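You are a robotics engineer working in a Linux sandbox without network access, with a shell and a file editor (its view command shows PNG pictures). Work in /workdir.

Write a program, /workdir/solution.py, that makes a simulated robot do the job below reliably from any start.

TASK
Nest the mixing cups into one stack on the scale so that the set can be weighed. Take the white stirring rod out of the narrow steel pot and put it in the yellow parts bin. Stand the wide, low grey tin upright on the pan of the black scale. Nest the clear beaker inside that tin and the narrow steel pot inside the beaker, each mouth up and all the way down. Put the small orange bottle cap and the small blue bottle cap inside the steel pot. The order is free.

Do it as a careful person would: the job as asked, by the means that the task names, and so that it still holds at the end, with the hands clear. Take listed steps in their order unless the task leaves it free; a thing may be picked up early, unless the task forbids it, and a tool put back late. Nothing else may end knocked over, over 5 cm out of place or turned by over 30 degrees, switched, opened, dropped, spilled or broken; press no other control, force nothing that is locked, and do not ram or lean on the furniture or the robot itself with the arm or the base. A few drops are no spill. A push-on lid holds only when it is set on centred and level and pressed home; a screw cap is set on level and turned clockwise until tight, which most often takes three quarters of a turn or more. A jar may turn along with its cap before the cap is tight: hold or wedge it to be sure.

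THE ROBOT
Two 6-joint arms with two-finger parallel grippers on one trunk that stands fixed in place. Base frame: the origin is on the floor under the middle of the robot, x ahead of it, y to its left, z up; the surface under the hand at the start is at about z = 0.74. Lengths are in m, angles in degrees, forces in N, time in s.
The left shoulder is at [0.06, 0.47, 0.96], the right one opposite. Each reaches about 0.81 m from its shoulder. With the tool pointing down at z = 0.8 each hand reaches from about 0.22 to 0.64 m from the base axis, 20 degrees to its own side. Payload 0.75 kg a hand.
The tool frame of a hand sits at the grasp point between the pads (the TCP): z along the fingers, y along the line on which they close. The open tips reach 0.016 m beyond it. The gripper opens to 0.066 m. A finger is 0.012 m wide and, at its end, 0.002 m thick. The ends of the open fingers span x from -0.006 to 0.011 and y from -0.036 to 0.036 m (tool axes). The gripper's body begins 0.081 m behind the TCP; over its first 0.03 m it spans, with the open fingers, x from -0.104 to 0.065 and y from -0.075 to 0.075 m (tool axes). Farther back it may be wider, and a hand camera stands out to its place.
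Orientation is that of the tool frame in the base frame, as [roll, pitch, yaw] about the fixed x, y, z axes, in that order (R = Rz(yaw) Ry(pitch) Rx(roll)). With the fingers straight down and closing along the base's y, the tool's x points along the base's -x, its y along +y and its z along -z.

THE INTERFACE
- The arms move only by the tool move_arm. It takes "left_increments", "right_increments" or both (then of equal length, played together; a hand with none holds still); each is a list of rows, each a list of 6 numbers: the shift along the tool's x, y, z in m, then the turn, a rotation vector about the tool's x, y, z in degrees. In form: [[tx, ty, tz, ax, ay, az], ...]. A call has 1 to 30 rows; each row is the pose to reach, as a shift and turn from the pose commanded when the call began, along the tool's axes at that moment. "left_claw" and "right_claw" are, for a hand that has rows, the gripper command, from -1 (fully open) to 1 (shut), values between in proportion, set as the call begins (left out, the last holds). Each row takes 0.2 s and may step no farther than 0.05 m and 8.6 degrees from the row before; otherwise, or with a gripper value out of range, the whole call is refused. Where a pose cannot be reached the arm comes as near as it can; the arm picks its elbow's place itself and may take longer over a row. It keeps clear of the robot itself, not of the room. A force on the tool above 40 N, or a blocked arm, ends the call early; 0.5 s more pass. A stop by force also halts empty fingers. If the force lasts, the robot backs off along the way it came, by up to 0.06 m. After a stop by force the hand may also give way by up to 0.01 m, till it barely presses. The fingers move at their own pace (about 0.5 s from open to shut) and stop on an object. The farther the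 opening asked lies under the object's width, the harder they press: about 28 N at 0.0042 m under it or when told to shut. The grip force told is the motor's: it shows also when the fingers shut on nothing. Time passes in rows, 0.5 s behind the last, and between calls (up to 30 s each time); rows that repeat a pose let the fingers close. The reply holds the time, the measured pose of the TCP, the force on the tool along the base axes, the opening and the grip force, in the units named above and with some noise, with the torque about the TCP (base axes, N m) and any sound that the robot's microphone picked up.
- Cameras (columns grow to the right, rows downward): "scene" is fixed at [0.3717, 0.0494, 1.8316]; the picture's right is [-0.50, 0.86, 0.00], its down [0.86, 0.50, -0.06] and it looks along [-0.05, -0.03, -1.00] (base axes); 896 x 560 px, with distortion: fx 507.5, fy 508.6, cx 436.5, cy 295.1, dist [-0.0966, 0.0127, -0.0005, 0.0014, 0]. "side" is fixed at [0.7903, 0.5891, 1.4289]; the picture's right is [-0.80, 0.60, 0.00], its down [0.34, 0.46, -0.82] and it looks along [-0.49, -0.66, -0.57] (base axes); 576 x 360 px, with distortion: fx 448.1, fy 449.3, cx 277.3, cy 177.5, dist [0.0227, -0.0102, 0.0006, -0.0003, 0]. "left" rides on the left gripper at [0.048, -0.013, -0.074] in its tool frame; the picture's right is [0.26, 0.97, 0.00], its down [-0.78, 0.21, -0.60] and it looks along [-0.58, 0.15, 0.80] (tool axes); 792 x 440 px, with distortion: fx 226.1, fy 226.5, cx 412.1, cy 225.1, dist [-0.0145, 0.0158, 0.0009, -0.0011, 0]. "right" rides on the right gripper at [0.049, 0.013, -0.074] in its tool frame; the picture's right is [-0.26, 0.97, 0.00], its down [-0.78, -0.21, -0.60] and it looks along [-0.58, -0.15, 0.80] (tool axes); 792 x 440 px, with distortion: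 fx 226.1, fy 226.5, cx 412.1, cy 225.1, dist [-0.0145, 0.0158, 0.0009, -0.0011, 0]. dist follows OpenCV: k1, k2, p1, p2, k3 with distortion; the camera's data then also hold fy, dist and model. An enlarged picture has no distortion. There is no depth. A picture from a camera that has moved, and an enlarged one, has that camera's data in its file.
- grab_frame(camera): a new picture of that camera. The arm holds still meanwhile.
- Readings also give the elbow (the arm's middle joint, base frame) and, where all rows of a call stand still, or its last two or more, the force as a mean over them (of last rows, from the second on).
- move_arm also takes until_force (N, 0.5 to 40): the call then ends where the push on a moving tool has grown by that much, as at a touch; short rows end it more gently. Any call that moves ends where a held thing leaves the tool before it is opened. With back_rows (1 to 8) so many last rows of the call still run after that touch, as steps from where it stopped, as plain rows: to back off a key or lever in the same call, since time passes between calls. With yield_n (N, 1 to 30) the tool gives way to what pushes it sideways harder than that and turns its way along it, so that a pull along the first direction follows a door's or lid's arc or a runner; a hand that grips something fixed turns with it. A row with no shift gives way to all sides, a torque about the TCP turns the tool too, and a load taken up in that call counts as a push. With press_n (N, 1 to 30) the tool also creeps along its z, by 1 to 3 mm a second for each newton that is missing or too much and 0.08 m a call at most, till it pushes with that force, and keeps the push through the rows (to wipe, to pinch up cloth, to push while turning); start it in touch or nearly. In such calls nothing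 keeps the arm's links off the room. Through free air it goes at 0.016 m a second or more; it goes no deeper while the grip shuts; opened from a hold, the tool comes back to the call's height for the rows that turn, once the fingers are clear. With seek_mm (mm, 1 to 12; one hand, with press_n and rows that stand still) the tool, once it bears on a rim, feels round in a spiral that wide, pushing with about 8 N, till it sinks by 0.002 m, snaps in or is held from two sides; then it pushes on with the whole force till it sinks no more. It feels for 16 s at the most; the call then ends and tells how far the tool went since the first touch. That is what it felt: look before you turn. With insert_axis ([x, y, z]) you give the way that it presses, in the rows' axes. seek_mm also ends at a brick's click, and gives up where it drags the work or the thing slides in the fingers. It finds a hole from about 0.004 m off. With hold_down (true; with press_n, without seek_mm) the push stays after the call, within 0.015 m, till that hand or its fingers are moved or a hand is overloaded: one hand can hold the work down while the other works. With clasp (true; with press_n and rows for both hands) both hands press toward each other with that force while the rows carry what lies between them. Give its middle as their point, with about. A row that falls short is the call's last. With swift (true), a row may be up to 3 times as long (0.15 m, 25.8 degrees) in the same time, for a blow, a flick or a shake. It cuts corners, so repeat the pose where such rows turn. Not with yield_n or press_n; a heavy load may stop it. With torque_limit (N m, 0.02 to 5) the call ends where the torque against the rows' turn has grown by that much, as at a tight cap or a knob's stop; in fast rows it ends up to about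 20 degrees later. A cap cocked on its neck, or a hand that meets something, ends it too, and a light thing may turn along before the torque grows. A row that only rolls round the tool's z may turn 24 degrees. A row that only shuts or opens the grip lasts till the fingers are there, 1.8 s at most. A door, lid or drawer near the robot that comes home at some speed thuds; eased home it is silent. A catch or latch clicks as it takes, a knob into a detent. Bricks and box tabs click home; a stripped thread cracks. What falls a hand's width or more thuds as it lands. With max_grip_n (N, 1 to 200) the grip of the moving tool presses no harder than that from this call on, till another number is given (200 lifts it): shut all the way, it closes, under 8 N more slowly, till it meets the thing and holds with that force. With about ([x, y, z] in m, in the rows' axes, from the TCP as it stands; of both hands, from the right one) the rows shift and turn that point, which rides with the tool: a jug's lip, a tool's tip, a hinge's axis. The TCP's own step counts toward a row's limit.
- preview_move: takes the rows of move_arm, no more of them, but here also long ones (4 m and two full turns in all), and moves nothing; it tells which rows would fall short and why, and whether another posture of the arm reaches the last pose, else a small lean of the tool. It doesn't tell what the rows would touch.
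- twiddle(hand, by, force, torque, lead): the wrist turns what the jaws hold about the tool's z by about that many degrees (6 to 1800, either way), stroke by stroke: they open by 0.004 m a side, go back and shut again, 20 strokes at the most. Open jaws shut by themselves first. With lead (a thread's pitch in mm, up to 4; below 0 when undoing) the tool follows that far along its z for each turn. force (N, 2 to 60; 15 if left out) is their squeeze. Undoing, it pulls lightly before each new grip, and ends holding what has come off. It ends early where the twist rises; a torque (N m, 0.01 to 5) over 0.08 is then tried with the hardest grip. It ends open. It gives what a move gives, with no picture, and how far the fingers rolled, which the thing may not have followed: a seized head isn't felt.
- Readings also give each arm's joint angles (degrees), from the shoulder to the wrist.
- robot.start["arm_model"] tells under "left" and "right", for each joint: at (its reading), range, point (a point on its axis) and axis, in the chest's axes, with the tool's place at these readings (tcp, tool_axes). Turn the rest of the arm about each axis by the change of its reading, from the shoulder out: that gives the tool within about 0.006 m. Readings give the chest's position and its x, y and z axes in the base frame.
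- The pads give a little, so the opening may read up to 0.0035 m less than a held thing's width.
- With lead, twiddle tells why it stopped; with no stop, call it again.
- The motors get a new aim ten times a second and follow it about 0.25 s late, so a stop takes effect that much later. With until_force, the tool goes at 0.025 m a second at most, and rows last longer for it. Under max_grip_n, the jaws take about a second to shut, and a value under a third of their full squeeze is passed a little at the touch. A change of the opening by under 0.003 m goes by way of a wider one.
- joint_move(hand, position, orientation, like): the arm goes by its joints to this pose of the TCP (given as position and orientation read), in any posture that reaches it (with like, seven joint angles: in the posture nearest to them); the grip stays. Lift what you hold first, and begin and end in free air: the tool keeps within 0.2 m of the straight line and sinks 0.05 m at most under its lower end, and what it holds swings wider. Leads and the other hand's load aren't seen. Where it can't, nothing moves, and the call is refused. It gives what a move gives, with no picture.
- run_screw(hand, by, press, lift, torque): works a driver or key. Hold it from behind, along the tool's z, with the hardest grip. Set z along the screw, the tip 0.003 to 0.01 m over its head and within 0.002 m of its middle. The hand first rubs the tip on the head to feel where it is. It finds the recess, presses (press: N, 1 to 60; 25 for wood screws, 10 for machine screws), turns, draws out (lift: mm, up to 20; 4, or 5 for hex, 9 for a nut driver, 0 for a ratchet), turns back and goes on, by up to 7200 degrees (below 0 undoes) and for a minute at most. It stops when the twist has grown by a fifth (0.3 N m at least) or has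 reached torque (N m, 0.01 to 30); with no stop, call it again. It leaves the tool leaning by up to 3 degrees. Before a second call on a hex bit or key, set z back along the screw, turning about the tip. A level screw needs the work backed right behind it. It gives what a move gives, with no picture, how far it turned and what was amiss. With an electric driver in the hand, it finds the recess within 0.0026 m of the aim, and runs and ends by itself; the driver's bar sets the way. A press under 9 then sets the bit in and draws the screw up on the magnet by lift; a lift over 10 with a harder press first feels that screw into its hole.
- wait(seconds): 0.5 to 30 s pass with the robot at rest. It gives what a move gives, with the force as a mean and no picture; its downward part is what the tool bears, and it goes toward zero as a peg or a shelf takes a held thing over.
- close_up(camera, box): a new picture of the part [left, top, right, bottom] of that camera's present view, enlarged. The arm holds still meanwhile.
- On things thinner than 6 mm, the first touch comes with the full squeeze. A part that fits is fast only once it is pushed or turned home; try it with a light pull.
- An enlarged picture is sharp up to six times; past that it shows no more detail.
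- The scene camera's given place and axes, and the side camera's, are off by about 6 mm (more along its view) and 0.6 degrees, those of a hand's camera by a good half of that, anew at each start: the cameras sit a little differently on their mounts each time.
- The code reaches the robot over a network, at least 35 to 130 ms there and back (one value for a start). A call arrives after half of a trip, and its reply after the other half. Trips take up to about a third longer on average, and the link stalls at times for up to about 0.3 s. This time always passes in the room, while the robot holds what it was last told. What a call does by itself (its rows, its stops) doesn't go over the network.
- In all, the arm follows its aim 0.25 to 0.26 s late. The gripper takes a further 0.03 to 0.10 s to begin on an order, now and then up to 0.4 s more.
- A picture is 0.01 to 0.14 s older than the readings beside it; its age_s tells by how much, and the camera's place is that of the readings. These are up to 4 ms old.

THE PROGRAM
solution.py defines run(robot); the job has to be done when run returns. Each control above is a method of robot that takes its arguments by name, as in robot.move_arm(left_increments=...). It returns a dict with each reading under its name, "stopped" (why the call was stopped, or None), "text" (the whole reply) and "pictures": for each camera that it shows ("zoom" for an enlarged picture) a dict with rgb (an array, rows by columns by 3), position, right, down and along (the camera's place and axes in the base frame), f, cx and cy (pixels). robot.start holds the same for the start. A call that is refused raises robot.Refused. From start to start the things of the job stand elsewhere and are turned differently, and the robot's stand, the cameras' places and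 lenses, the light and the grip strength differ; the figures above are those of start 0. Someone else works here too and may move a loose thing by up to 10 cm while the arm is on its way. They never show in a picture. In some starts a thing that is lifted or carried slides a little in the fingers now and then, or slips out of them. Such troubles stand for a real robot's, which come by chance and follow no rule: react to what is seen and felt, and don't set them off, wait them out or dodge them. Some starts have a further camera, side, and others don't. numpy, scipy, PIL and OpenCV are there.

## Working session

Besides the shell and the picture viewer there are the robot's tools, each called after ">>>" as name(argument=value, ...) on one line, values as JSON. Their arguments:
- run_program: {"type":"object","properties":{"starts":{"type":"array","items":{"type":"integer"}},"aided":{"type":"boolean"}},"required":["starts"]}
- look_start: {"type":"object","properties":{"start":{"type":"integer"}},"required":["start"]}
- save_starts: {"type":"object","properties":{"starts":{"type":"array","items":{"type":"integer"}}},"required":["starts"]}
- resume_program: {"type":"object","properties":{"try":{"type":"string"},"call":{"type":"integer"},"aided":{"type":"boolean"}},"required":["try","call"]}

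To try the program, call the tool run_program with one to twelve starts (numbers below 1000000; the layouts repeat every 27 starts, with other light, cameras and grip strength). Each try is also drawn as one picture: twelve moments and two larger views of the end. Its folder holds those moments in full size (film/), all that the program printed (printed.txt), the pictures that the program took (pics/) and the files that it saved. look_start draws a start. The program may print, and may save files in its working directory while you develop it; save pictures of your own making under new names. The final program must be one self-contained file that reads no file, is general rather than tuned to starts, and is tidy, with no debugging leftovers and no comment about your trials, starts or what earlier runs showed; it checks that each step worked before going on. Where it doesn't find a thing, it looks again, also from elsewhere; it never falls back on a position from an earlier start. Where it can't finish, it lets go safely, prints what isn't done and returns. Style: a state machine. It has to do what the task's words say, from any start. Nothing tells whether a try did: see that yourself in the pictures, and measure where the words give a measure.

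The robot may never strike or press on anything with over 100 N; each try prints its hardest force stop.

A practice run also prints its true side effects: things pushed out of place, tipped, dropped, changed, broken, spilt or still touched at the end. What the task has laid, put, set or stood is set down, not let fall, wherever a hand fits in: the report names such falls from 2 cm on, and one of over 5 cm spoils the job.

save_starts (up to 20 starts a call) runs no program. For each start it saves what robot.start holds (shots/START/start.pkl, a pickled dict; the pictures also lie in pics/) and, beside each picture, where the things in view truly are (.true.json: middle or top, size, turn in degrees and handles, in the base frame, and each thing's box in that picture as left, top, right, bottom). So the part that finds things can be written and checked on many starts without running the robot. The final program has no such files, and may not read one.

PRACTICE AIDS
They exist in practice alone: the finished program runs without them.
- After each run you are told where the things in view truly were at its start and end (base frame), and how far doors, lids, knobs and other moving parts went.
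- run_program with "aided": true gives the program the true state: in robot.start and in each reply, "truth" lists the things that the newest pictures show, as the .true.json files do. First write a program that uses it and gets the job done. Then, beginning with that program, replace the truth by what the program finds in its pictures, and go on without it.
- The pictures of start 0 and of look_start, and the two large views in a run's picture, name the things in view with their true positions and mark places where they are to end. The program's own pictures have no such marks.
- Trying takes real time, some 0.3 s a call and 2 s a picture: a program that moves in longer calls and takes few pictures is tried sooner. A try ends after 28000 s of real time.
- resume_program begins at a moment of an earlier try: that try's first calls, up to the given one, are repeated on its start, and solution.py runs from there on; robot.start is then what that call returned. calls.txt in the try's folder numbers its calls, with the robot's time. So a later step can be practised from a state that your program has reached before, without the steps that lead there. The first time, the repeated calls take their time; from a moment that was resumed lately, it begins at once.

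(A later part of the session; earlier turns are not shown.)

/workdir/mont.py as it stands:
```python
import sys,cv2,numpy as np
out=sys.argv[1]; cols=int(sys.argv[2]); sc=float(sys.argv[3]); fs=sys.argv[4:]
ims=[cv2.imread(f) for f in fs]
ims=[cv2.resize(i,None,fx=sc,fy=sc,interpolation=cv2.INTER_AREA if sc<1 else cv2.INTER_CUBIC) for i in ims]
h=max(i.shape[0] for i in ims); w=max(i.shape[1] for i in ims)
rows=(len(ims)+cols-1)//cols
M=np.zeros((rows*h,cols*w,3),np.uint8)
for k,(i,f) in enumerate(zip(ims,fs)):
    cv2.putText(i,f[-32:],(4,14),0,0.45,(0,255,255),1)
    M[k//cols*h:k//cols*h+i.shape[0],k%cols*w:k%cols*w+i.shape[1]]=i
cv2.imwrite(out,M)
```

>>> run_program(starts=[0], aided=true)

```text
start 0: the program ran to its end; ended at 8 s after 12 calls; force stops 0; side effects: none; picture: runs/003_start0/film.png
truly, at the start (base frame, m): stirring rod middle [0.319, 0.101, 0.816], turned -90.0 degrees; repair kit bin middle [0.458, 0.24, 0.802], turned -1.0 degrees; scrap tin middle [0.326, -0.236, 0.77], turned -1.0 degrees; bench scale pan top [0.487, -0.07, 0.758], turned -90.0 degrees; lab beaker middle [0.52, -0.26, 0.787], turned -4.0 degrees; stirrer pot middle [0.319, 0.12, 0.78], turned -90.0 degrees; lid middle [0.299, 0.0, 0.748], turned -90.0 degrees; lid middle [0.299, -0.13, 0.748], turned -90.0 degrees; bench scale tare button middle [0.383, -0.125, 0.759], slid to -0.0 (shut 0.0, open 0.002); bench scale middle [0.469, -0.07, 0.749], turned -90.0 degrees
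truly, at the end (base frame, m): stirring rod middle [0.319, 0.101, 0.816], turned -90.0 degrees; repair kit bin middle [0.458, 0.24, 0.802], turned -1.0 degrees; scrap tin middle [0.326, -0.236, 0.77], turned -1.0 degrees; bench scale pan top [0.487, -0.07, 0.758], turned -90.0 degrees; lab beaker middle [0.52, -0.26, 0.787], turned -4.0 degrees; stirrer pot middle [0.319, 0.12, 0.78], turned -90.0 degrees; lid middle [0.299, 0.0, 0.748], turned -90.0 degrees; lid middle [0.299, -0.13, 0.748], turned -90.0 degrees; pad of route cards middle [0.37, 0.5, 0.745], turned -90.0 degrees; bench scale middle [0.469, -0.07, 0.749], turned -90.0 degrees; bench scale tare button middle [0.383, -0.125, 0.759], slid to -0.0 (shut 0.0, open 0.002); barcode scanner middle [0.659, 0.22, 0.836], turned 90.0 degrees; stator middle [0.5, -0.55, 0.907], turned 95.0 degrees
truly, parts that move: bench scale tare button slides from 0 (shut) to 2 (open) mm: -0 at the start, -0 to -0 on the way, -0 at the end; index button slides from 0 (shut) to 4 (open) mm: -0 at the start, -0 to -0 on the way, -0 at the end; barcode scanner trigger turns from 0 (shut) to 12 (open) degrees: -0 at the start, -0 to -0 on the way, -0 at the end
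: 2023.0, 'cx': 716.6, 'cy': 140.7, 'age_s': 0.048, 'rgb': (563, 896, 3)}
## close_up 1.58 s None ['zoom'] None
{'position': array([0.3717, 0.0494, 1.8316]), 'right': array([-0.5032,  0.8642,  0.    ]), 'down': array([ 0.8628,  0.5024, -0.0556]), 'along': array([-0.0481, -0.028 , -0.9985]), 'f': 4078.5, 'cx': 662.3, 'cy': 523.8, 'age_s': 0.036, 'rgb': (563, 896, 3)}
8.04 times; it has an f, cx and cy of its own
## preview_move 0.34 s None [] None
left hand would fall short: row 1 (row 1: the arm is stretched; short by 0.082 m and 0.0 degrees; no clear posture reaches the last pose from here)
## joint_move 0.99 s 6.0 [] None
t: 6.0
left_position: [0.297, 0.2057, 0.946]
left_orientation: [179.4, -0.6, -179.9]
left_ft_force: [-8.8, 10.2, -2.5]
left_wrist_torque: [0.22, 0.29, 0.0]
left_width: 0.0661
left_gripper_force: 0.1
left_joint angles: [48.1, 3.7, 0.0, 107.8, 0.1, 69.4, 48.0]
left_elbow: [0.1131, 0.4111, 1.2562]
right_position: [0.2984, -0.2912, 1.1296]
right_orientation: [-179.3, -0.9, 180.0]
right_ft_force: [10.7, 8.3, 6.9]
right_wrist_torque: [-0.25, 0.2, -0.07]
right_width: 0.0661
right_gripper_force: 0.0
right_joint angles: [36.9, -9.5, 0.0, 87.3, 0.0, 103.5, 36.8]
right_elbow: [0.0669, -0.4648, 1.2659]
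chest position: [0.0002, -0.0001, 0.9601]
chest axes: [[1.0, 0.0, 0.0], [0.0, 1.0, 0.0], [0.0, 0.0, 1.0]]
## move_arm 1.11 s 7.6 [] None
t: 7.6
left_position: [0.2979, 0.2037, 0.9454]
left_orientation: [179.3, -0.4, -179.9]
left_ft_force: [-6.0, 7.6, -2.1]
left_mean force: [-7.45, 9.35, -1.79]
left_wrist_torque: [0.08, 0.17, 0.0]
left_width: 0.0
left_gripper_force: 20.6
left_joint angles: [48.3, 4.1, 0.0, 107.4, -0.1, 69.3, 48.4]
left_elbow: [0.114, 0.4104, 1.2549]
right_position: [0.2983, -0.2913, 1.1295]
right_orientation: [-179.3, -0.9, 180.0]
right_ft_force: [9.5, 7.2, 6.2]
right_mean force: [9.63, 7.76, 7.11]
right_wrist_torque: [-0.21, 0.15, -0.08]
right_width: 0.0661
right_gripper_force: 0.0
right_joint angles: [36.9, -9.6, 0.0, 87.3, 0.0, 103.5, 36.8]
right_elbow: [0.0669, -0.4648, 1.2659]
left joints allow a turn about the tool's z of: [220.0, -120.0]
chest position: [0.0002, -0.0001, 0.9601]
chest axes: [[1.0, 0.0, 0.0], [0.0, 1.0, 0.0], [0.0, 0.0, 1.0]]
## close_up 1.25 s None ['zoom'] None
{'position': array([0.2508, 0.191 , 1.0202]), 'right': array([-0.2561,  0.9665,  0.0136]), 'down': array([0.7806, 0.1984, 0.5926]), 'along': array([ 0.5701,  0.1623, -0.8054]), 'f': 496.8, 'cx': 351.4, 'cy': 275.8, 'age_s': 0.025, 'rgb': (441, 792, 3)}
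```

```bash
cd /workdir; ls -R runs/003_start0; head -c 3000 runs/003_start0/printed.txt; cat runs/003_start0/calls.txt
```

```text
runs/003_start0:
calls.txt
film
film.png
pics
printed.txt
solution.py

runs/003_start0/film:
00_0s.png
01_0s.png
02_0s.png
03_4s.png
04_4s.png
05_4s.png
06_4s.png
07_4s.png
08_4s.png
09_8s.png
10_8s.png
11_8s.png

runs/003_start0/pics:
000_left.json
000_left.png
000_right.json
000_right.png
000_scene.json
000_scene.png
000_side.json
000_side.png
003_scene.json
003_scene.png
004_zoom.json
004_zoom.png
005_zoom.json
005_zoom.png
006_zoom.json
006_zoom.png
007_zoom.json
007_zoom.png
008_zoom.json
008_zoom.png
012_zoom.json
012_zoom.png
/workdir/runs/003_start0 True 3.13.15 (main, Aug  5 2026, 12:25:43) [GCC 15.3.0] 2
['Refused', 'start']
dict_keys(['stopped', 'text', 't', 'left_position', 'left_orientation', 'left_ft_force', 'left_wrist_torque', 'left_width', 'left_gripper_force', 'left_joint angles', 'left_elbow', 'right_position', 'right_orientation', 'right_ft_force', 'right_wrist_torque', 'right_width', 'right_gripper_force', 'right_joint angles', 'right_elbow', 'chest position', 'chest axes', 'truth', 'pictures', 'arm_model'])
## move_arm 2.56 s 2.6 [] None
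t: 2.6
left_position: [0.288, 0.356, 1.0534]
left_orientation: [-179.9, -0.3, 179.9]
left_ft_force: [9.8, -4.9, 3.8]
left_wrist_torque: [-0.15, -0.42, 0.03]
left_width: 0.0661
left_gripper_force: 0.0
left_joint angles: [26.4, -19.5, 0.0, 111.4, 0.2, 88.5, 26.2]
left_elbow: [0.0201, 0.49, 1.2631]
right_position: [0.2988, -0.2907, 1.1302]
right_orientation: [-179.3, -0.9, 180.0]
right_ft_force: [11.5, 10.7, 8.8]
right_wrist_torque: [-0.29, 0.25, -0.03]
right_width: 0.0661
right_gripper_force: 0.0
right_joint angles: [36.9, -9.4, 0.0, 87.1, 0.0, 103.5, 36.9]
right_elbow: [0.0681, -0.464, 1.2659]
left joints allow a turn about the tool's z of: [200.0, -150.0]
right joints allow a turn about the tool's z of: [130.0, -210.0]
chest position: [0.0002, -0.0001, 0.9601]
chest axes: [[1.0, 0.0, 0.0], [0.0, 1.0, 0.0], [0.0, 0.0, 1.0]]
dict_keys(['stopped', 'text', 't', 'left_position', 'left_orientation', 'left_ft_force', 'left_wrist_torque', 'left_width', 'left_gripper_force', 'left_joint angles', 'left_elbow', 'right_position', 'right_orientation', 'right_ft_force', 'right_wrist_torque', 'right_width', 'right_gripper_force', 'right_joint angles', 'right_elbow', "left joints allow a turn about the tool's z of", "right joints allow a turn about the tool's z of", 'chest position', 'chest axes', 'truth', 'pictures'])
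## wait 1.04 s 3.8 [] None
t: 3.8
left_position: [0.2872, 0.3576, 1.0526]
left_orientation: [180.0, -0.4, 180.0]
left_ft_force: [10.9, -6.3, 3.6]
left_mean force: [10.52, -6.54, 3.65]
left_wrist_torque: [-0.1, -0.37, 0.03]
left_width: 0.0661
left_gripper_force: 0.0
left_joint angles: [26.1, -19.7, 0.0, 111.6, 0.3, 88.5, 26.0]
left_elbow: [0.0201, 0.49, 1.2631]
right_position: [0.2986, -0.2911, 1.1301]
right_orientation: [-179.3, -0.9, 180.0]
right_ft_force: [10.7, 9.6, 8.5]
right_mean force: [11.18, 9.56, 9.04]
right_wrist_torque: [-0.25, 0.21, -0.06]
right_width: 0.0661
right_gripper_force: 0.0
right_joint angles: [36.9, -9.5, 0.0, 87.2, 0.0, 103.5, 36.8]
right_elbow: [0.067, -0.464, 1.2661]
chest position: [0.0002, -0.0001, 0.9601]
chest axes: [[1.0, 0.0, 0.0], [0.0, 1.0, 0.0], [0.0, 0.0, 1.0]]
## grab_frame 2.11 s None ['scene'] None
taken
## close_up 1.59 s None ['zoom'] None
{'position': array([0.3717, 0.0494, 1.8316]), 'right': array([-0.5032,  0.8642,  0.    ]), 'down': array([ 0.8628,  0.5024, -0.0556]), 'along': array([-0.0481, -0.028 , -0.9985]), 'f': 3529.7, 'cx': 1196.0, 'cy': 702.9, 'age_s': 0.037, 'rgb': (51 2.6 s move_arm
2 3.8 s wait
3 3.9 s grab_frame
4 4.0 s close_up
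5 4.1 s close_up
6 4.3 s close_up
7 4.4 s close_up
8 4.5 s close_up
9 4.7 s preview_move
10 6.0 s joint_move
11 7.6 s move_arm
12 7.7 s close_up
```

```bash
cd /workdir/runs/003_start0; python3 ../../mont.py ../../v/m.png 3 0.66 pics/00{4,5,6,7,8}_zoom.png pics/012_zoom.png; for f in pics/00{4,5,6,7,8}_zoom.json; do python3 -c "
import json,sys; d=json.load(open('$f')); print(d['f'],d['cx'],d['cy'])"; done
```

```text
3529.7 1196.0 702.9
4019.2 1745.0 161.3
4761.4 -8.2 94.2
2023.0 716.6 140.7
4078.5 662.3 523.8
```

View /workdir/v/m.png

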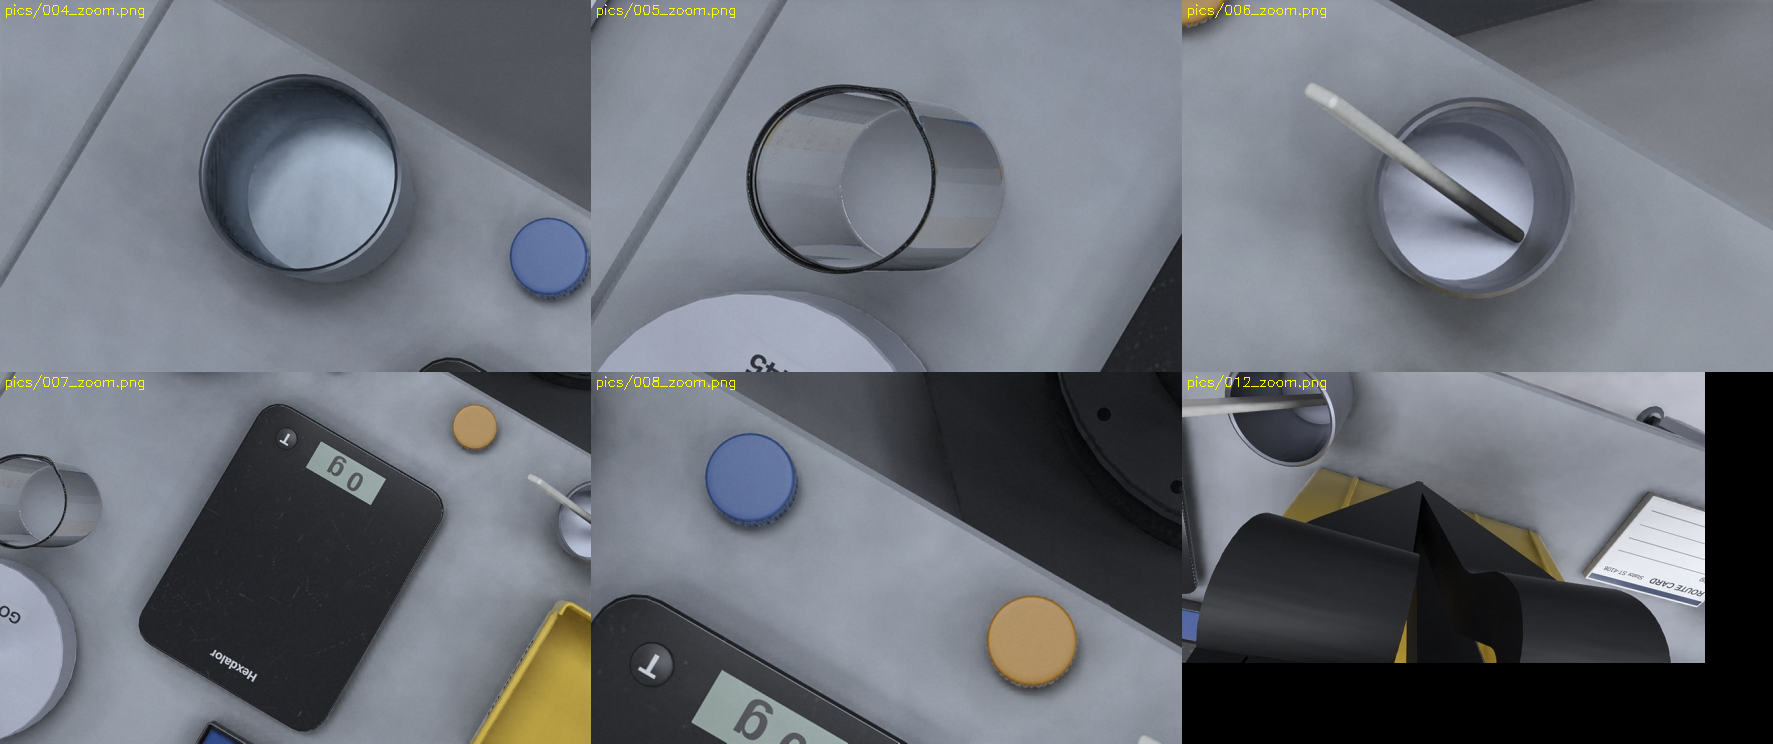

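```bash
cd /workdir; cat > lib.py <<'E'
import numpy as np, cv2, pickle, math, json
from scipy.spatial.transform import Rotation as Rot
SH={'left':np.array([.06,.47,.96]),'right':np.array([.06,-.47,.96])}
def rpy(o): return Rot.from_euler('xyz',o,degrees=True).as_matrix()
def torpy(R): return Rot.from_matrix(R).as_euler('xyz',degrees=True)
def pose(r,h): return np.array(r[h+'_position']),rpy(r[h+'_orientation'])
def toolR(head,tilt,roll=0):
    "head: azimuth (deg) the tool leans toward / camera looks toward"
    D=np.diag([-1.,1,-1])
    return Rot.from_euler('z',head,degrees=True).as_matrix()@Rot.from_euler('y',-tilt,degrees=True).as_matrix()@D@Rot.from_euler('z',roll,degrees=True).as_matrix()
def azim(h,p): return math.degrees(math.atan2(p[1]-SH[h][1],p[0]-SH[h][0]))
class Cam:
    def __init__(s,p):
        s.rgb=p.get('rgb'); s.p=np.array(p['position'],float)
        M=np.array([p['right'],p['down'],p['along']],float).T
        u,_,v=np.linalg.svd(M); s.R=u@v
        s.K=np.array([[p['f'],0,p['cx']],[0,p.get('fy',p['f']),p['cy']],[0,0,1.]])
        s.d=np.array(p.get('dist',[0]*5),float)
    def pc(s,X):
        X=np.asarray(X,float); x=X[...,0]/X[...,2]; y=X[...,1]/X[...,2]
        k1,k2,p1,p2,k3=s.d; r2=x*x+y*y; g=1+r2*(k1+r2*(k2+r2*k3))
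        return np.stack([s.K[0,0]*(x*g+2*p1*x*y+p2*(r2+2*x*x))+s.K[0,2],s.K[1,1]*(y*g+p1*(r2+2*y*y)+2*p2*x*y)+s.K[1,2]],-1)
    def proj(s,X): return s.pc((np.asarray(X,float)-s.p)@s.R)
    def rayc(s,uv):
        uv=np.asarray(uv,float); n=cv2.undistortPointsIter(uv.reshape(-1,1,2),s.K,s.d,None,None,(3,30,1e-8)).reshape(uv.shape)
        return np.concatenate([n,np.ones(n.shape[:-1]+(1,))],-1)
    def ray(s,uv): return s.rayc(uv)@s.R.T
    def plane(s,uv,z):
        d=s.ray(uv); return s.p+d*((z-s.p[2])/d[...,2])[...,None]
    def top(s,c,z,half,res):
        g=np.arange(-half,half+res/2,res); X,Y=np.meshgrid(c[0]+g,c[1]+g,indexing='ij')
        uv=s.proj(np.stack([X,Y,np.full_like(X,z)],-1)).astype(np.float32)
        return cv2.remap(s.rgb,uv[...,0],uv[...,1],cv2.INTER_LINEAR)
def load(f):
    d=json.load(open(f[:-4]+'.json')); d['rgb']=cv2.imread(f)[...,::-1].copy(); return Cam(d)
def save(f,rgb): cv2.imwrite(f,rgb[...,::-1] if rgb.ndim==3 else rgb)
class Bot:
    def __init__(s,robot): s.r=robot; s.last=robot.start; s.log=[]
    def call(s,n,**k):
        r=getattr(s.r,n)(**k)
        if 'left_position' in r: s.last=r
        if r['stopped']: print('STOPPED',r['stopped'])
        return r
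    def go(s,h,p,R=None,step=.04,hold=1,**k):
        p0,R0=pose(s.last,h); R=R0 if R is None else R
        d=R0.T@(np.array(p)-p0); w=Rot.from_matrix(R0.T@R).as_rotvec(degrees=True)
        n=max(1,math.ceil(max(np.linalg.norm(d)/step,np.linalg.norm(w)/8)))
        rows=[list(d*i/n)+list(w*i/n) for i in range(1,n+1)]; rows+=[rows[-1]]*hold
        return s.call('move_arm',**{h+'_increments':rows},**k)
    def at(s,h,p,R=None,it=3,**k):
        R=pose(s.last,h)[1] if R is None else R
        for i in range(it):
            s.go(h,p,R,**k); q,Q=pose(s.last,h)
            e=(q-p)*1000; a=Rot.from_matrix(Q@R.T).as_rotvec(degrees=True)
            print('  at',h,i,e.round(1),a.round(1),s.last[h+'_ft_force'])
            if np.linalg.norm(e)<1: break
    def claw(s,h,w,**k):
        return s.call('move_arm',**{h+'_increments':[[0]*6],h+'_claw':float(np.clip(1-2*w/.066,-1,1))},**k)
    def pic(s,c,box=None,tag=''):
        r=s.call('grab_frame',camera=c) if box is None else s.call('close_up',camera=c,box=[int(b) for b in box])
        p=list(r['pictures'].values())[0]
        s.log.append(dict(tag=tag,cam=c,pic=p,read={k:v for k,v in s.last.items() if k not in('pictures','text')},truth=r.get('truth')))
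        return Cam(p)
    def dump(s): pickle.dump(s.log,open('log.pkl','wb'))
def truth(r):
    t=r['truth']; t=t['things'] if isinstance(t,dict) else t
    return t
E
cat > solution.py <<'E'
import sys; sys.path.insert(0,'/workdir')
from lib import *
def run(robot):
    b=Bot(robot)
    print(str(robot.start['truth'])[:300])
    sc=Cam(robot.start['pictures']['scene'])
    def zoom(p,half,tag):
        u=sc.proj(p); return b.pic('scene',[u[0]-half,u[1]-half*.62,u[0]+half,u[1]+half*.62],tag)
    # finger profile
    p=np.array([.40,.06,1.10]); R=toolR(azim('left',p),90)
    b.go('right',[.3,-.35,1.1]); b.at('left',p,R)
    zoom(p-R[:,2]*.05,85,'fy_open'); b.pic('left',tag='open')
    b.claw('left',0); zoom(p-R[:,2]*.04,55,'fy_shut'); b.pic('left',tag='shut')
    R=toolR(azim('left',p),90,90); b.at('left',p,R); zoom(p-R[:,2]*.05,85,'fx_shut')
    b.claw('left',.03); b.pic('left',tag='w30')
    T={t['name']:np.array(t.get('centre',t.get('top'))) for t in truth(robot.start)}
    for h,n,top in (('left','stirrer pot',.90),('right','scrap tin',.80),('right','lab beaker',.835)):
        b.claw(h,.03)
        for tilt,dz in ((0,.08),(0,.02),(30,.08),(30,.02)):
            c=T[n].copy(); R=toolR(azim(h,c),tilt); q=c+R[:,1]*(.035 if h=='left' else -.035); q[2]=top+dz
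            b.at(h,q,R); b.pic(h,tag=f'{n} {tilt} {dz}')
        q[2]=1.05; b.go(h,q)
    b.dump()
E
```

```text
(no output)
```

>>> run_program(starts=[0], aided=true)

```text
start 0: the program ran to its end; ended at 63 s after 62 calls; force stops 0; side effects: none; picture: runs/004_start0/film.png
truly, at the start (base frame, m): stirring rod middle [0.319, 0.101, 0.816], turned -90.0 degrees; repair kit bin middle [0.458, 0.24, 0.802], turned -1.0 degrees; scrap tin middle [0.326, -0.236, 0.77], turned -1.0 degrees; bench scale pan top [0.487, -0.07, 0.758], turned -90.0 degrees; lab beaker middle [0.52, -0.26, 0.787], turned -4.0 degrees; stirrer pot middle [0.319, 0.12, 0.78], turned -90.0 degrees; lid middle [0.299, 0.0, 0.748], turned -90.0 degrees; lid middle [0.299, -0.13, 0.748], turned -90.0 degrees; bench scale tare button middle [0.383, -0.125, 0.759], slid to -0.0 (shut 0.0, open 0.002); bench scale middle [0.469, -0.07, 0.749], turned -90.0 degrees
truly, at the end (base frame, m): stirring rod middle [0.319, 0.101, 0.816], turned -90.0 degrees; repair kit bin middle [0.458, 0.24, 0.802], turned -1.0 degrees; scrap tin middle [0.402, -0.229, 0.77], turned -5.0 degrees; bench scale pan top [0.487, -0.07, 0.758], turned -90.0 degrees; lab beaker middle [0.52, -0.26, 0.787], turned -4.0 degrees; stirrer pot middle [0.319, 0.12, 0.78], turned -90.0 degrees; lid middle [0.299, 0.0, 0.748], turned -90.0 degrees; lid middle [0.299, -0.13, 0.748], turned -90.0 degrees; bore gauge middle [0.649, -0.25, 0.91], turned -90.0 degrees; stator middle [0.5, -0.55, 0.907], turned 95.0 degrees; earthing finger middle [0.621, -0.55, 0.809], slid to 0.006 (shut 0.0, open 0.012); bench scale tare button middle [0.383, -0.125, 0.759], slid to -0.0 (shut 0.0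, open 0.002); bench scale middle [0.469, -0.07, 0.749], turned -90.0 degrees; earth lead middle [0.756, -0.419, 0.75]; barcode scanner middle [0.659, 0.22, 0.836], turned 90.0 degrees; ink pad middle [0.679, -0.01, 0.748], turned -90.0 degrees
truly, parts that move: bench scale tare button slides from 0 (shut) to 2 (open) mm: -0 at the start, -0 to -0 on the way, -0 at the end; barcode scanner trigger turns from 0 (shut) to 12 (open) degrees: -0 at the start, -0 to -0 on the way, -0 at the end; earthing finger slides from 0 (shut) to 12 (open) mm: 6 at the start, 6 to 6 on the way, 6 at the end
: [0.319, 0.101, 0.816], 'size': [0.012, 0.005, 0.16], 'yaw': -90.0, 'tilt': 30, 'foot_top_z': [0.744, 0.888]}, {'name': 'repair kit bin', 'centre': [0.458, 0.24, 0.802], 'size': [0.15, 0.235, 0.125], 'yaw': -1.0, 'tilt': 0, 'foot_top_z': [0.74, 0.865], 'handles': [
  at left 0 [-5.6  0.2  7. ] [0.6 2.2 1.4] [1.8, -2.2, 6.8]
  at left 1 [-5.7 -0.3  5.5] [0.6 1.8 1.3] [0.1, -1.0, 6.5]
  at left 2 [-5.6 -0.7  5. ] [0.4 1.2 1.2] [1.0, -3.6, 8.2]
  at left 0 [-2.8 -1.6  1.7] [-12.4  14.7   1.1] [0.2, -0.8, 5.0]
  at left 1 [-3.  -1.5  0.6] [-3.9  4.6  1.1] [-0.4, 1.3, 6.0]
  at left 2 [-2.7 -1.9  0. ] [-1.9  2.4  1.1] [-0.7, 0.3, 5.1]
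  at left 0 [-0.8  0.6 -3.7] [-0.  -0.1 -0.1] [-12.4, 13.0, -6.1]
  at left 1 [ 0.7 -0.4 -0.5] [-0.1 -0.1 -0. ] [-12.0, 13.0, -5.2]
  at left 0 [ 1.5 -1.8  5.6] [-0.3 -0.4  0.1] [2.8, -2.6, 6.3]
  at left 1 [ 0.1 -0.1 -0.5] [0.1 0.1 0.1] [-0.8, 0.3, 3.8]
  at left 0 [ -0.6  -0.9 -13. ] [ 1.5  1.4 -0.2] [10.5, -12.7, 1.7]
  at left 1 [-0.   0.6  0.8] [ 0.1 -0.1  0.1] [9.9, -11.1, 0.1]
  at left 0 [ 2.3 -1.2 13.4] [-1.4 -1.1 -0.1] [1.2, -3.1, 6.4]
  at left 1 [ 1.4  0.1 -0.1] [-0.1 -0.2  0. ] [1.7, 0.1, 5.4]
  at left 2 [-1.  -0.  -1.4] [ 0.1 -0.   0. ] [4.2, -1.9, 5.4]
  at right 0 [1.  1.1 6.6] [ 0.2 -1.  -0.2] [-0.1, -1.2, 6.8]
  at right 1 [-0.5  1.6  0.7] [ 0.1 -0.1  0.3] [-1.5, 0.1, 6.0]
  at right 2 [ 1.2 -0.3  0.4] [ 0.1 -0.1  0.3] [1.3, 1.9, 6.1]
  at right 0 [-0.3 -1.4  0.6] [ 0.   0.  -0.1] [1.6, -0.1, 5.7]
  at right 1 [-1.4 -1.2 -1.3] [-0.1  0.3 -0.1] [-4.9, -4.0, 4.8]
  at right 2 [-0.9 -0.8 -1.2] [-0.1  0.3 -0.1] [-10.7, -8.0, 2.1]
  at right 0 [ 0.5  1.6 -7.9] [-0.9  1.   0.4] [11.9, 9.3, -5.3]
  at right 1 [ 0.2 -0.   0.1] [ 0.2  0.  -0. ] [11.6, 9.6, -5.1]
  at right 0 [ 4.   2.6 12.3] [ 1.1 -1.5  0.3] [1.2, -0.2, 1.6]
  at right 1 [ 1.4 -0.5 -0.5] [ 0.  -0.3 -0.5] [1.8, -2.9, 1.5]
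  at right 2 [ 0.6 -0.5 -0.8] [-0.2 -0.2 -0.1] [-0.7, 1.2, 0.5]
  at right 0 [ 3.1  1.7 15.4] [ 1.3 -1.2  0.1] [-22.2, -7.6, -1.2]
  at right 1 [ 2.5 -1.4  5.3] [-0.  -0.7 -0.4] [0.4, -1.6, 8.8]
  at right 2 [ 0.6 -0.3 -0.8] [-0.   0.1 -0.3] [1.1, -0.1, 8.7]
  at right 0 [-0.3  0.1  0.9] [-0.   0.1 -0.1] [1.1, -0.4, 7.9]
  at right 0 [ -4.1   1.  -21.9] [-0.8  2.6  0.8] [18.3, 7.5, -2.7]
  at right 1 [-1.7 -0.2 -1.8] [ 0.   0.1 -0.2] [14.4, 5.2, -4.3]
  at right 2 [-1.2 -1.  -1.5] [ 0.   0.1 -0.1] [5.9, 4.3, -4.5]
  at right 0 [ 6.1  0.2 24. ] [ 0.8 -2.3 -0.2] [2.4, 1.9, 6.2]
  at right 1 [0.4 0.5 0.7] [ 0.1 -0.5 -0. ] [3.0, -0.6, 5.7]
```

```bash
cd /workdir/runs/004_start0; ls pics | grep png | tr '\n' ' '; python3 ../../mont.py ../../v/m.png 3 0.7 $(ls pics/*zoom.png); python3 ../../mont.py ../../v/m2.png 3 0.8 $(ls pics/*left.png pics/*right.png | grep -v 000_ | sort)
```

```text
000_left.png 000_right.png 000_scene.png 000_side.png 006_zoom.png 007_left.png 009_zoom.png 010_left.png 015_zoom.png 017_left.png 022_left.png 025_left.png 029_left.png 033_left.png 041_right.png 045_right.png 049_right.png 053_right.png 060_right.png 063_right.png 067_right.png 071_right.png 
```

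View /workdir/v/m.png

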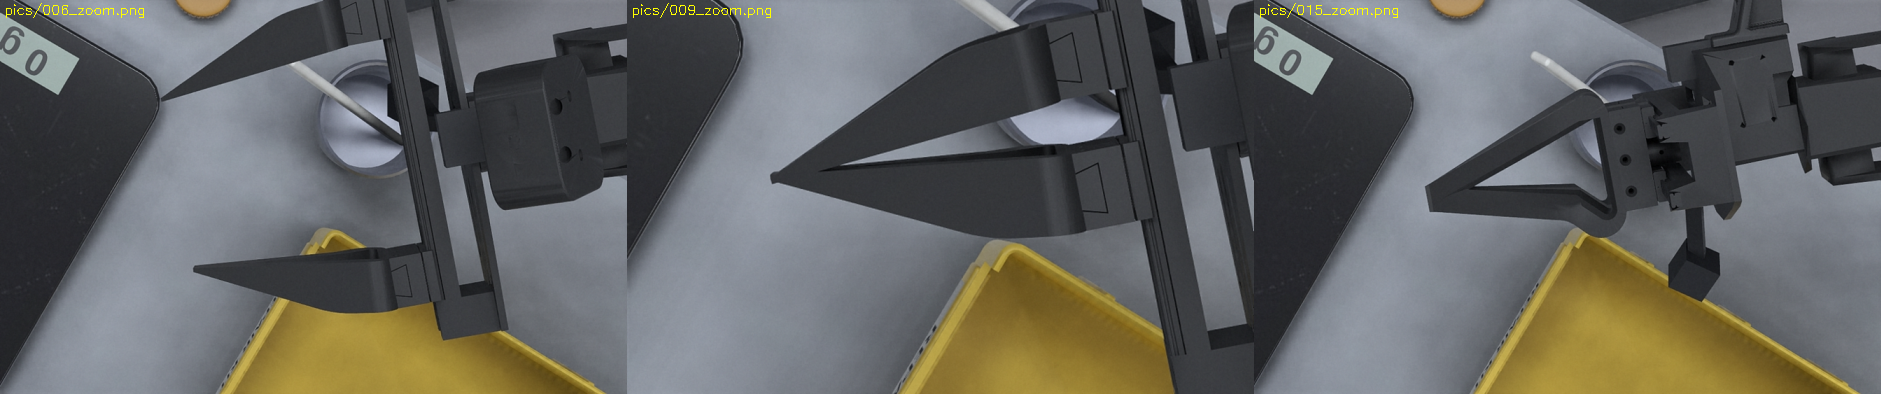

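View /workdir/v/m2.png

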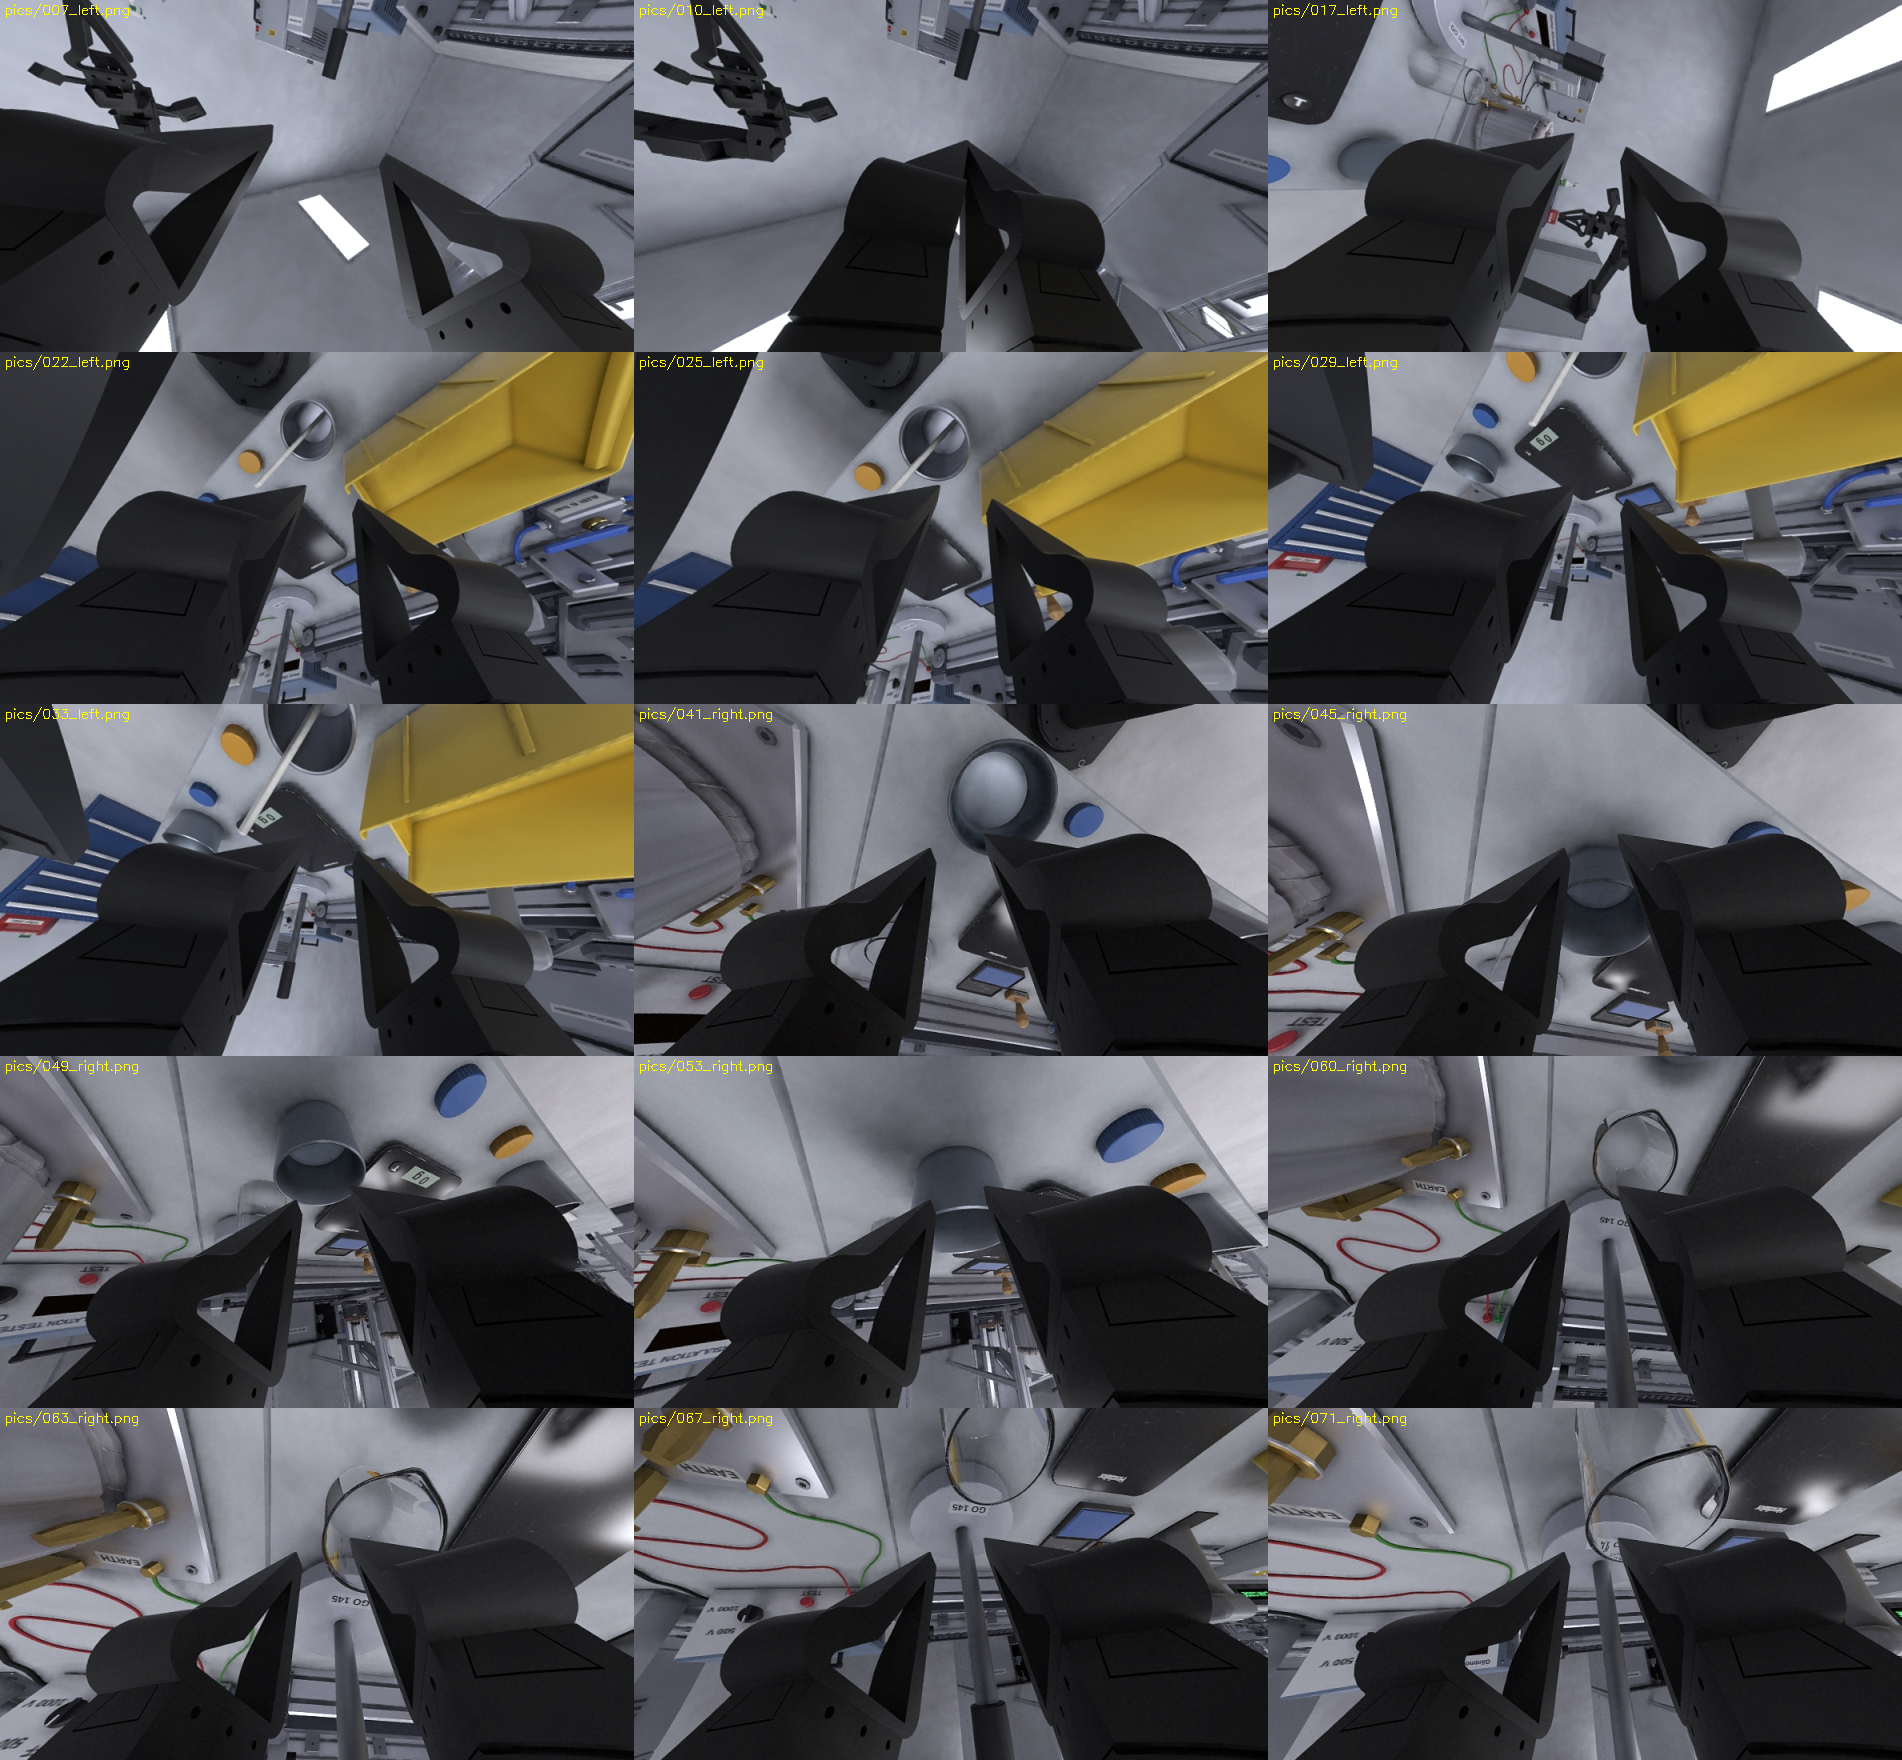

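```bash
cd /workdir; cat > t1.py <<'E'
from lib import *
L=pickle.load(open('runs/004_start0/log.pkl','rb'))
out=[]
for e in L:
    if e['tag'] in('fy_open','fy_shut','fx_shut'):
        c=Cam(e['pic']); p,R=pose(e['read'],'left'); ax=0 if e['tag'][1]=='x' else 1
        z=np.arange(.04,-.13,-.00025); y=np.arange(-.085,.085,.00025)
        Y,Z=np.meshgrid(y,z,indexing='ij')
        uv=c.proj(p+Y[...,None]*R[:,ax]+Z[...,None]*R[:,2]).astype(np.float32)
        im=cv2.remap(c.rgb,uv[...,0],uv[...,1],cv2.INTER_LINEAR)
        im=(255*(im/255.)**.6).astype(np.uint8)
        for k in range(0,680,40):
            im[:,k]=im[:,k]//2+np.array([100,0,0],np.uint8); im[k+20]=im[k+20]//2+np.array([100,0,0],np.uint8)
        im[:,160]=(0,255,0); im[340]=(0,255,0)
        out.append(im)
save('v/m.png',np.hstack(out))
E
python3 t1.py
```

```text
(no output)
```

View /workdir/v/m.png

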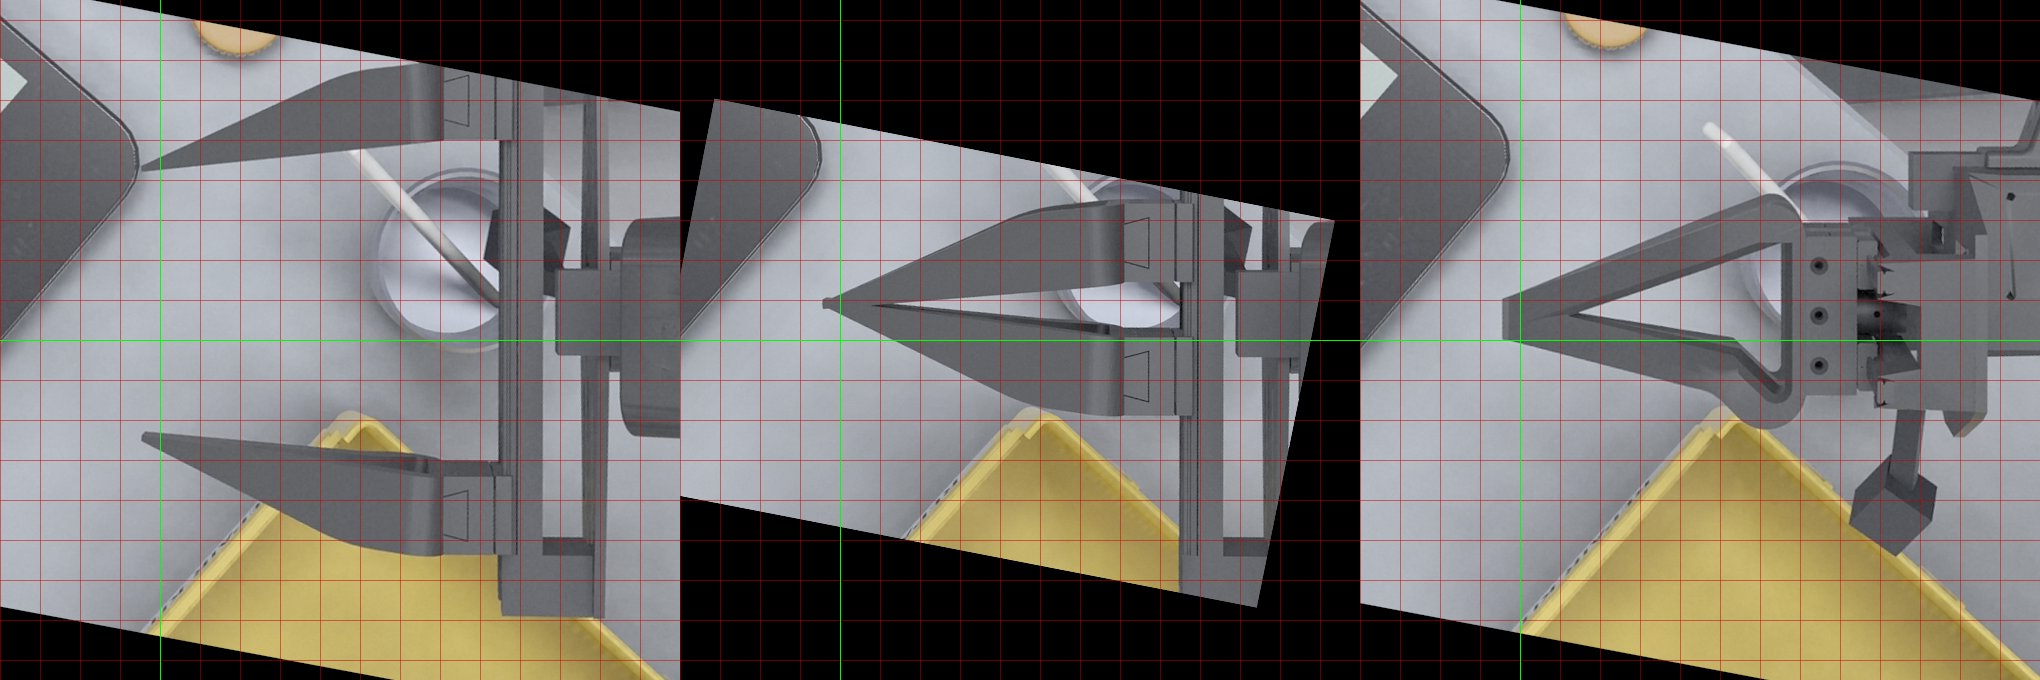

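```bash
cd /workdir; cat > solution.py <<'E'
import sys; sys.path.insert(0,'/workdir')
from lib import *
def run(robot):
    b=Bot(robot)
    sc=Cam(robot.start['pictures']['scene'])
    def T():
        r=b.call('grab_frame',camera='scene'); 
        return {t['name']:np.array(t.get('centre',t.get('top'))) for t in truth(r)}
    def zoom(cam,p,rad,tag):
        c=b.pic(cam,tag=tag+' full'); u=c.proj(p); half=c.K[0,0]*rad/((p-c.p)@c.R[:,2]); H,W=c.rgb.shape[:2]
        return b.pic(cam,[max(0,u[0]-half),max(0,u[1]-half),min(W,u[0]+half),min(H,u[1]+half)],tag)
    b.go('left',[.3,.35,1.05]); b.go('right',[.3,-.35,1.1])
    for h,n,top,rad in (('left','stirrer pot',.82,.031),('right','scrap tin',.80,.044),('right','lab beaker',.835,.035)):
        b.claw(h,.066)
        c=T()[n]; c[2]=top
        for tilt,back,dz in ((0,0.02,.10),(0,0.04,.03),(35,.09,-.01)):
            R=toolR(azim(h,c),tilt); f=toolR(azim(h,c),0)[:,0]
            q=c+f*back+[0,0,dz]
            b.at(h,q,R,it=2)
            if tilt==0 and dz>.05:
                c=T().get(n,c); c[2]=top
            zoom(h,c-[0,0,.02],.075,f'{n} {tilt} {dz}')
        q[2]=1.05; b.go(h,q)
    b.dump()
E
```

```text
(no output)
```

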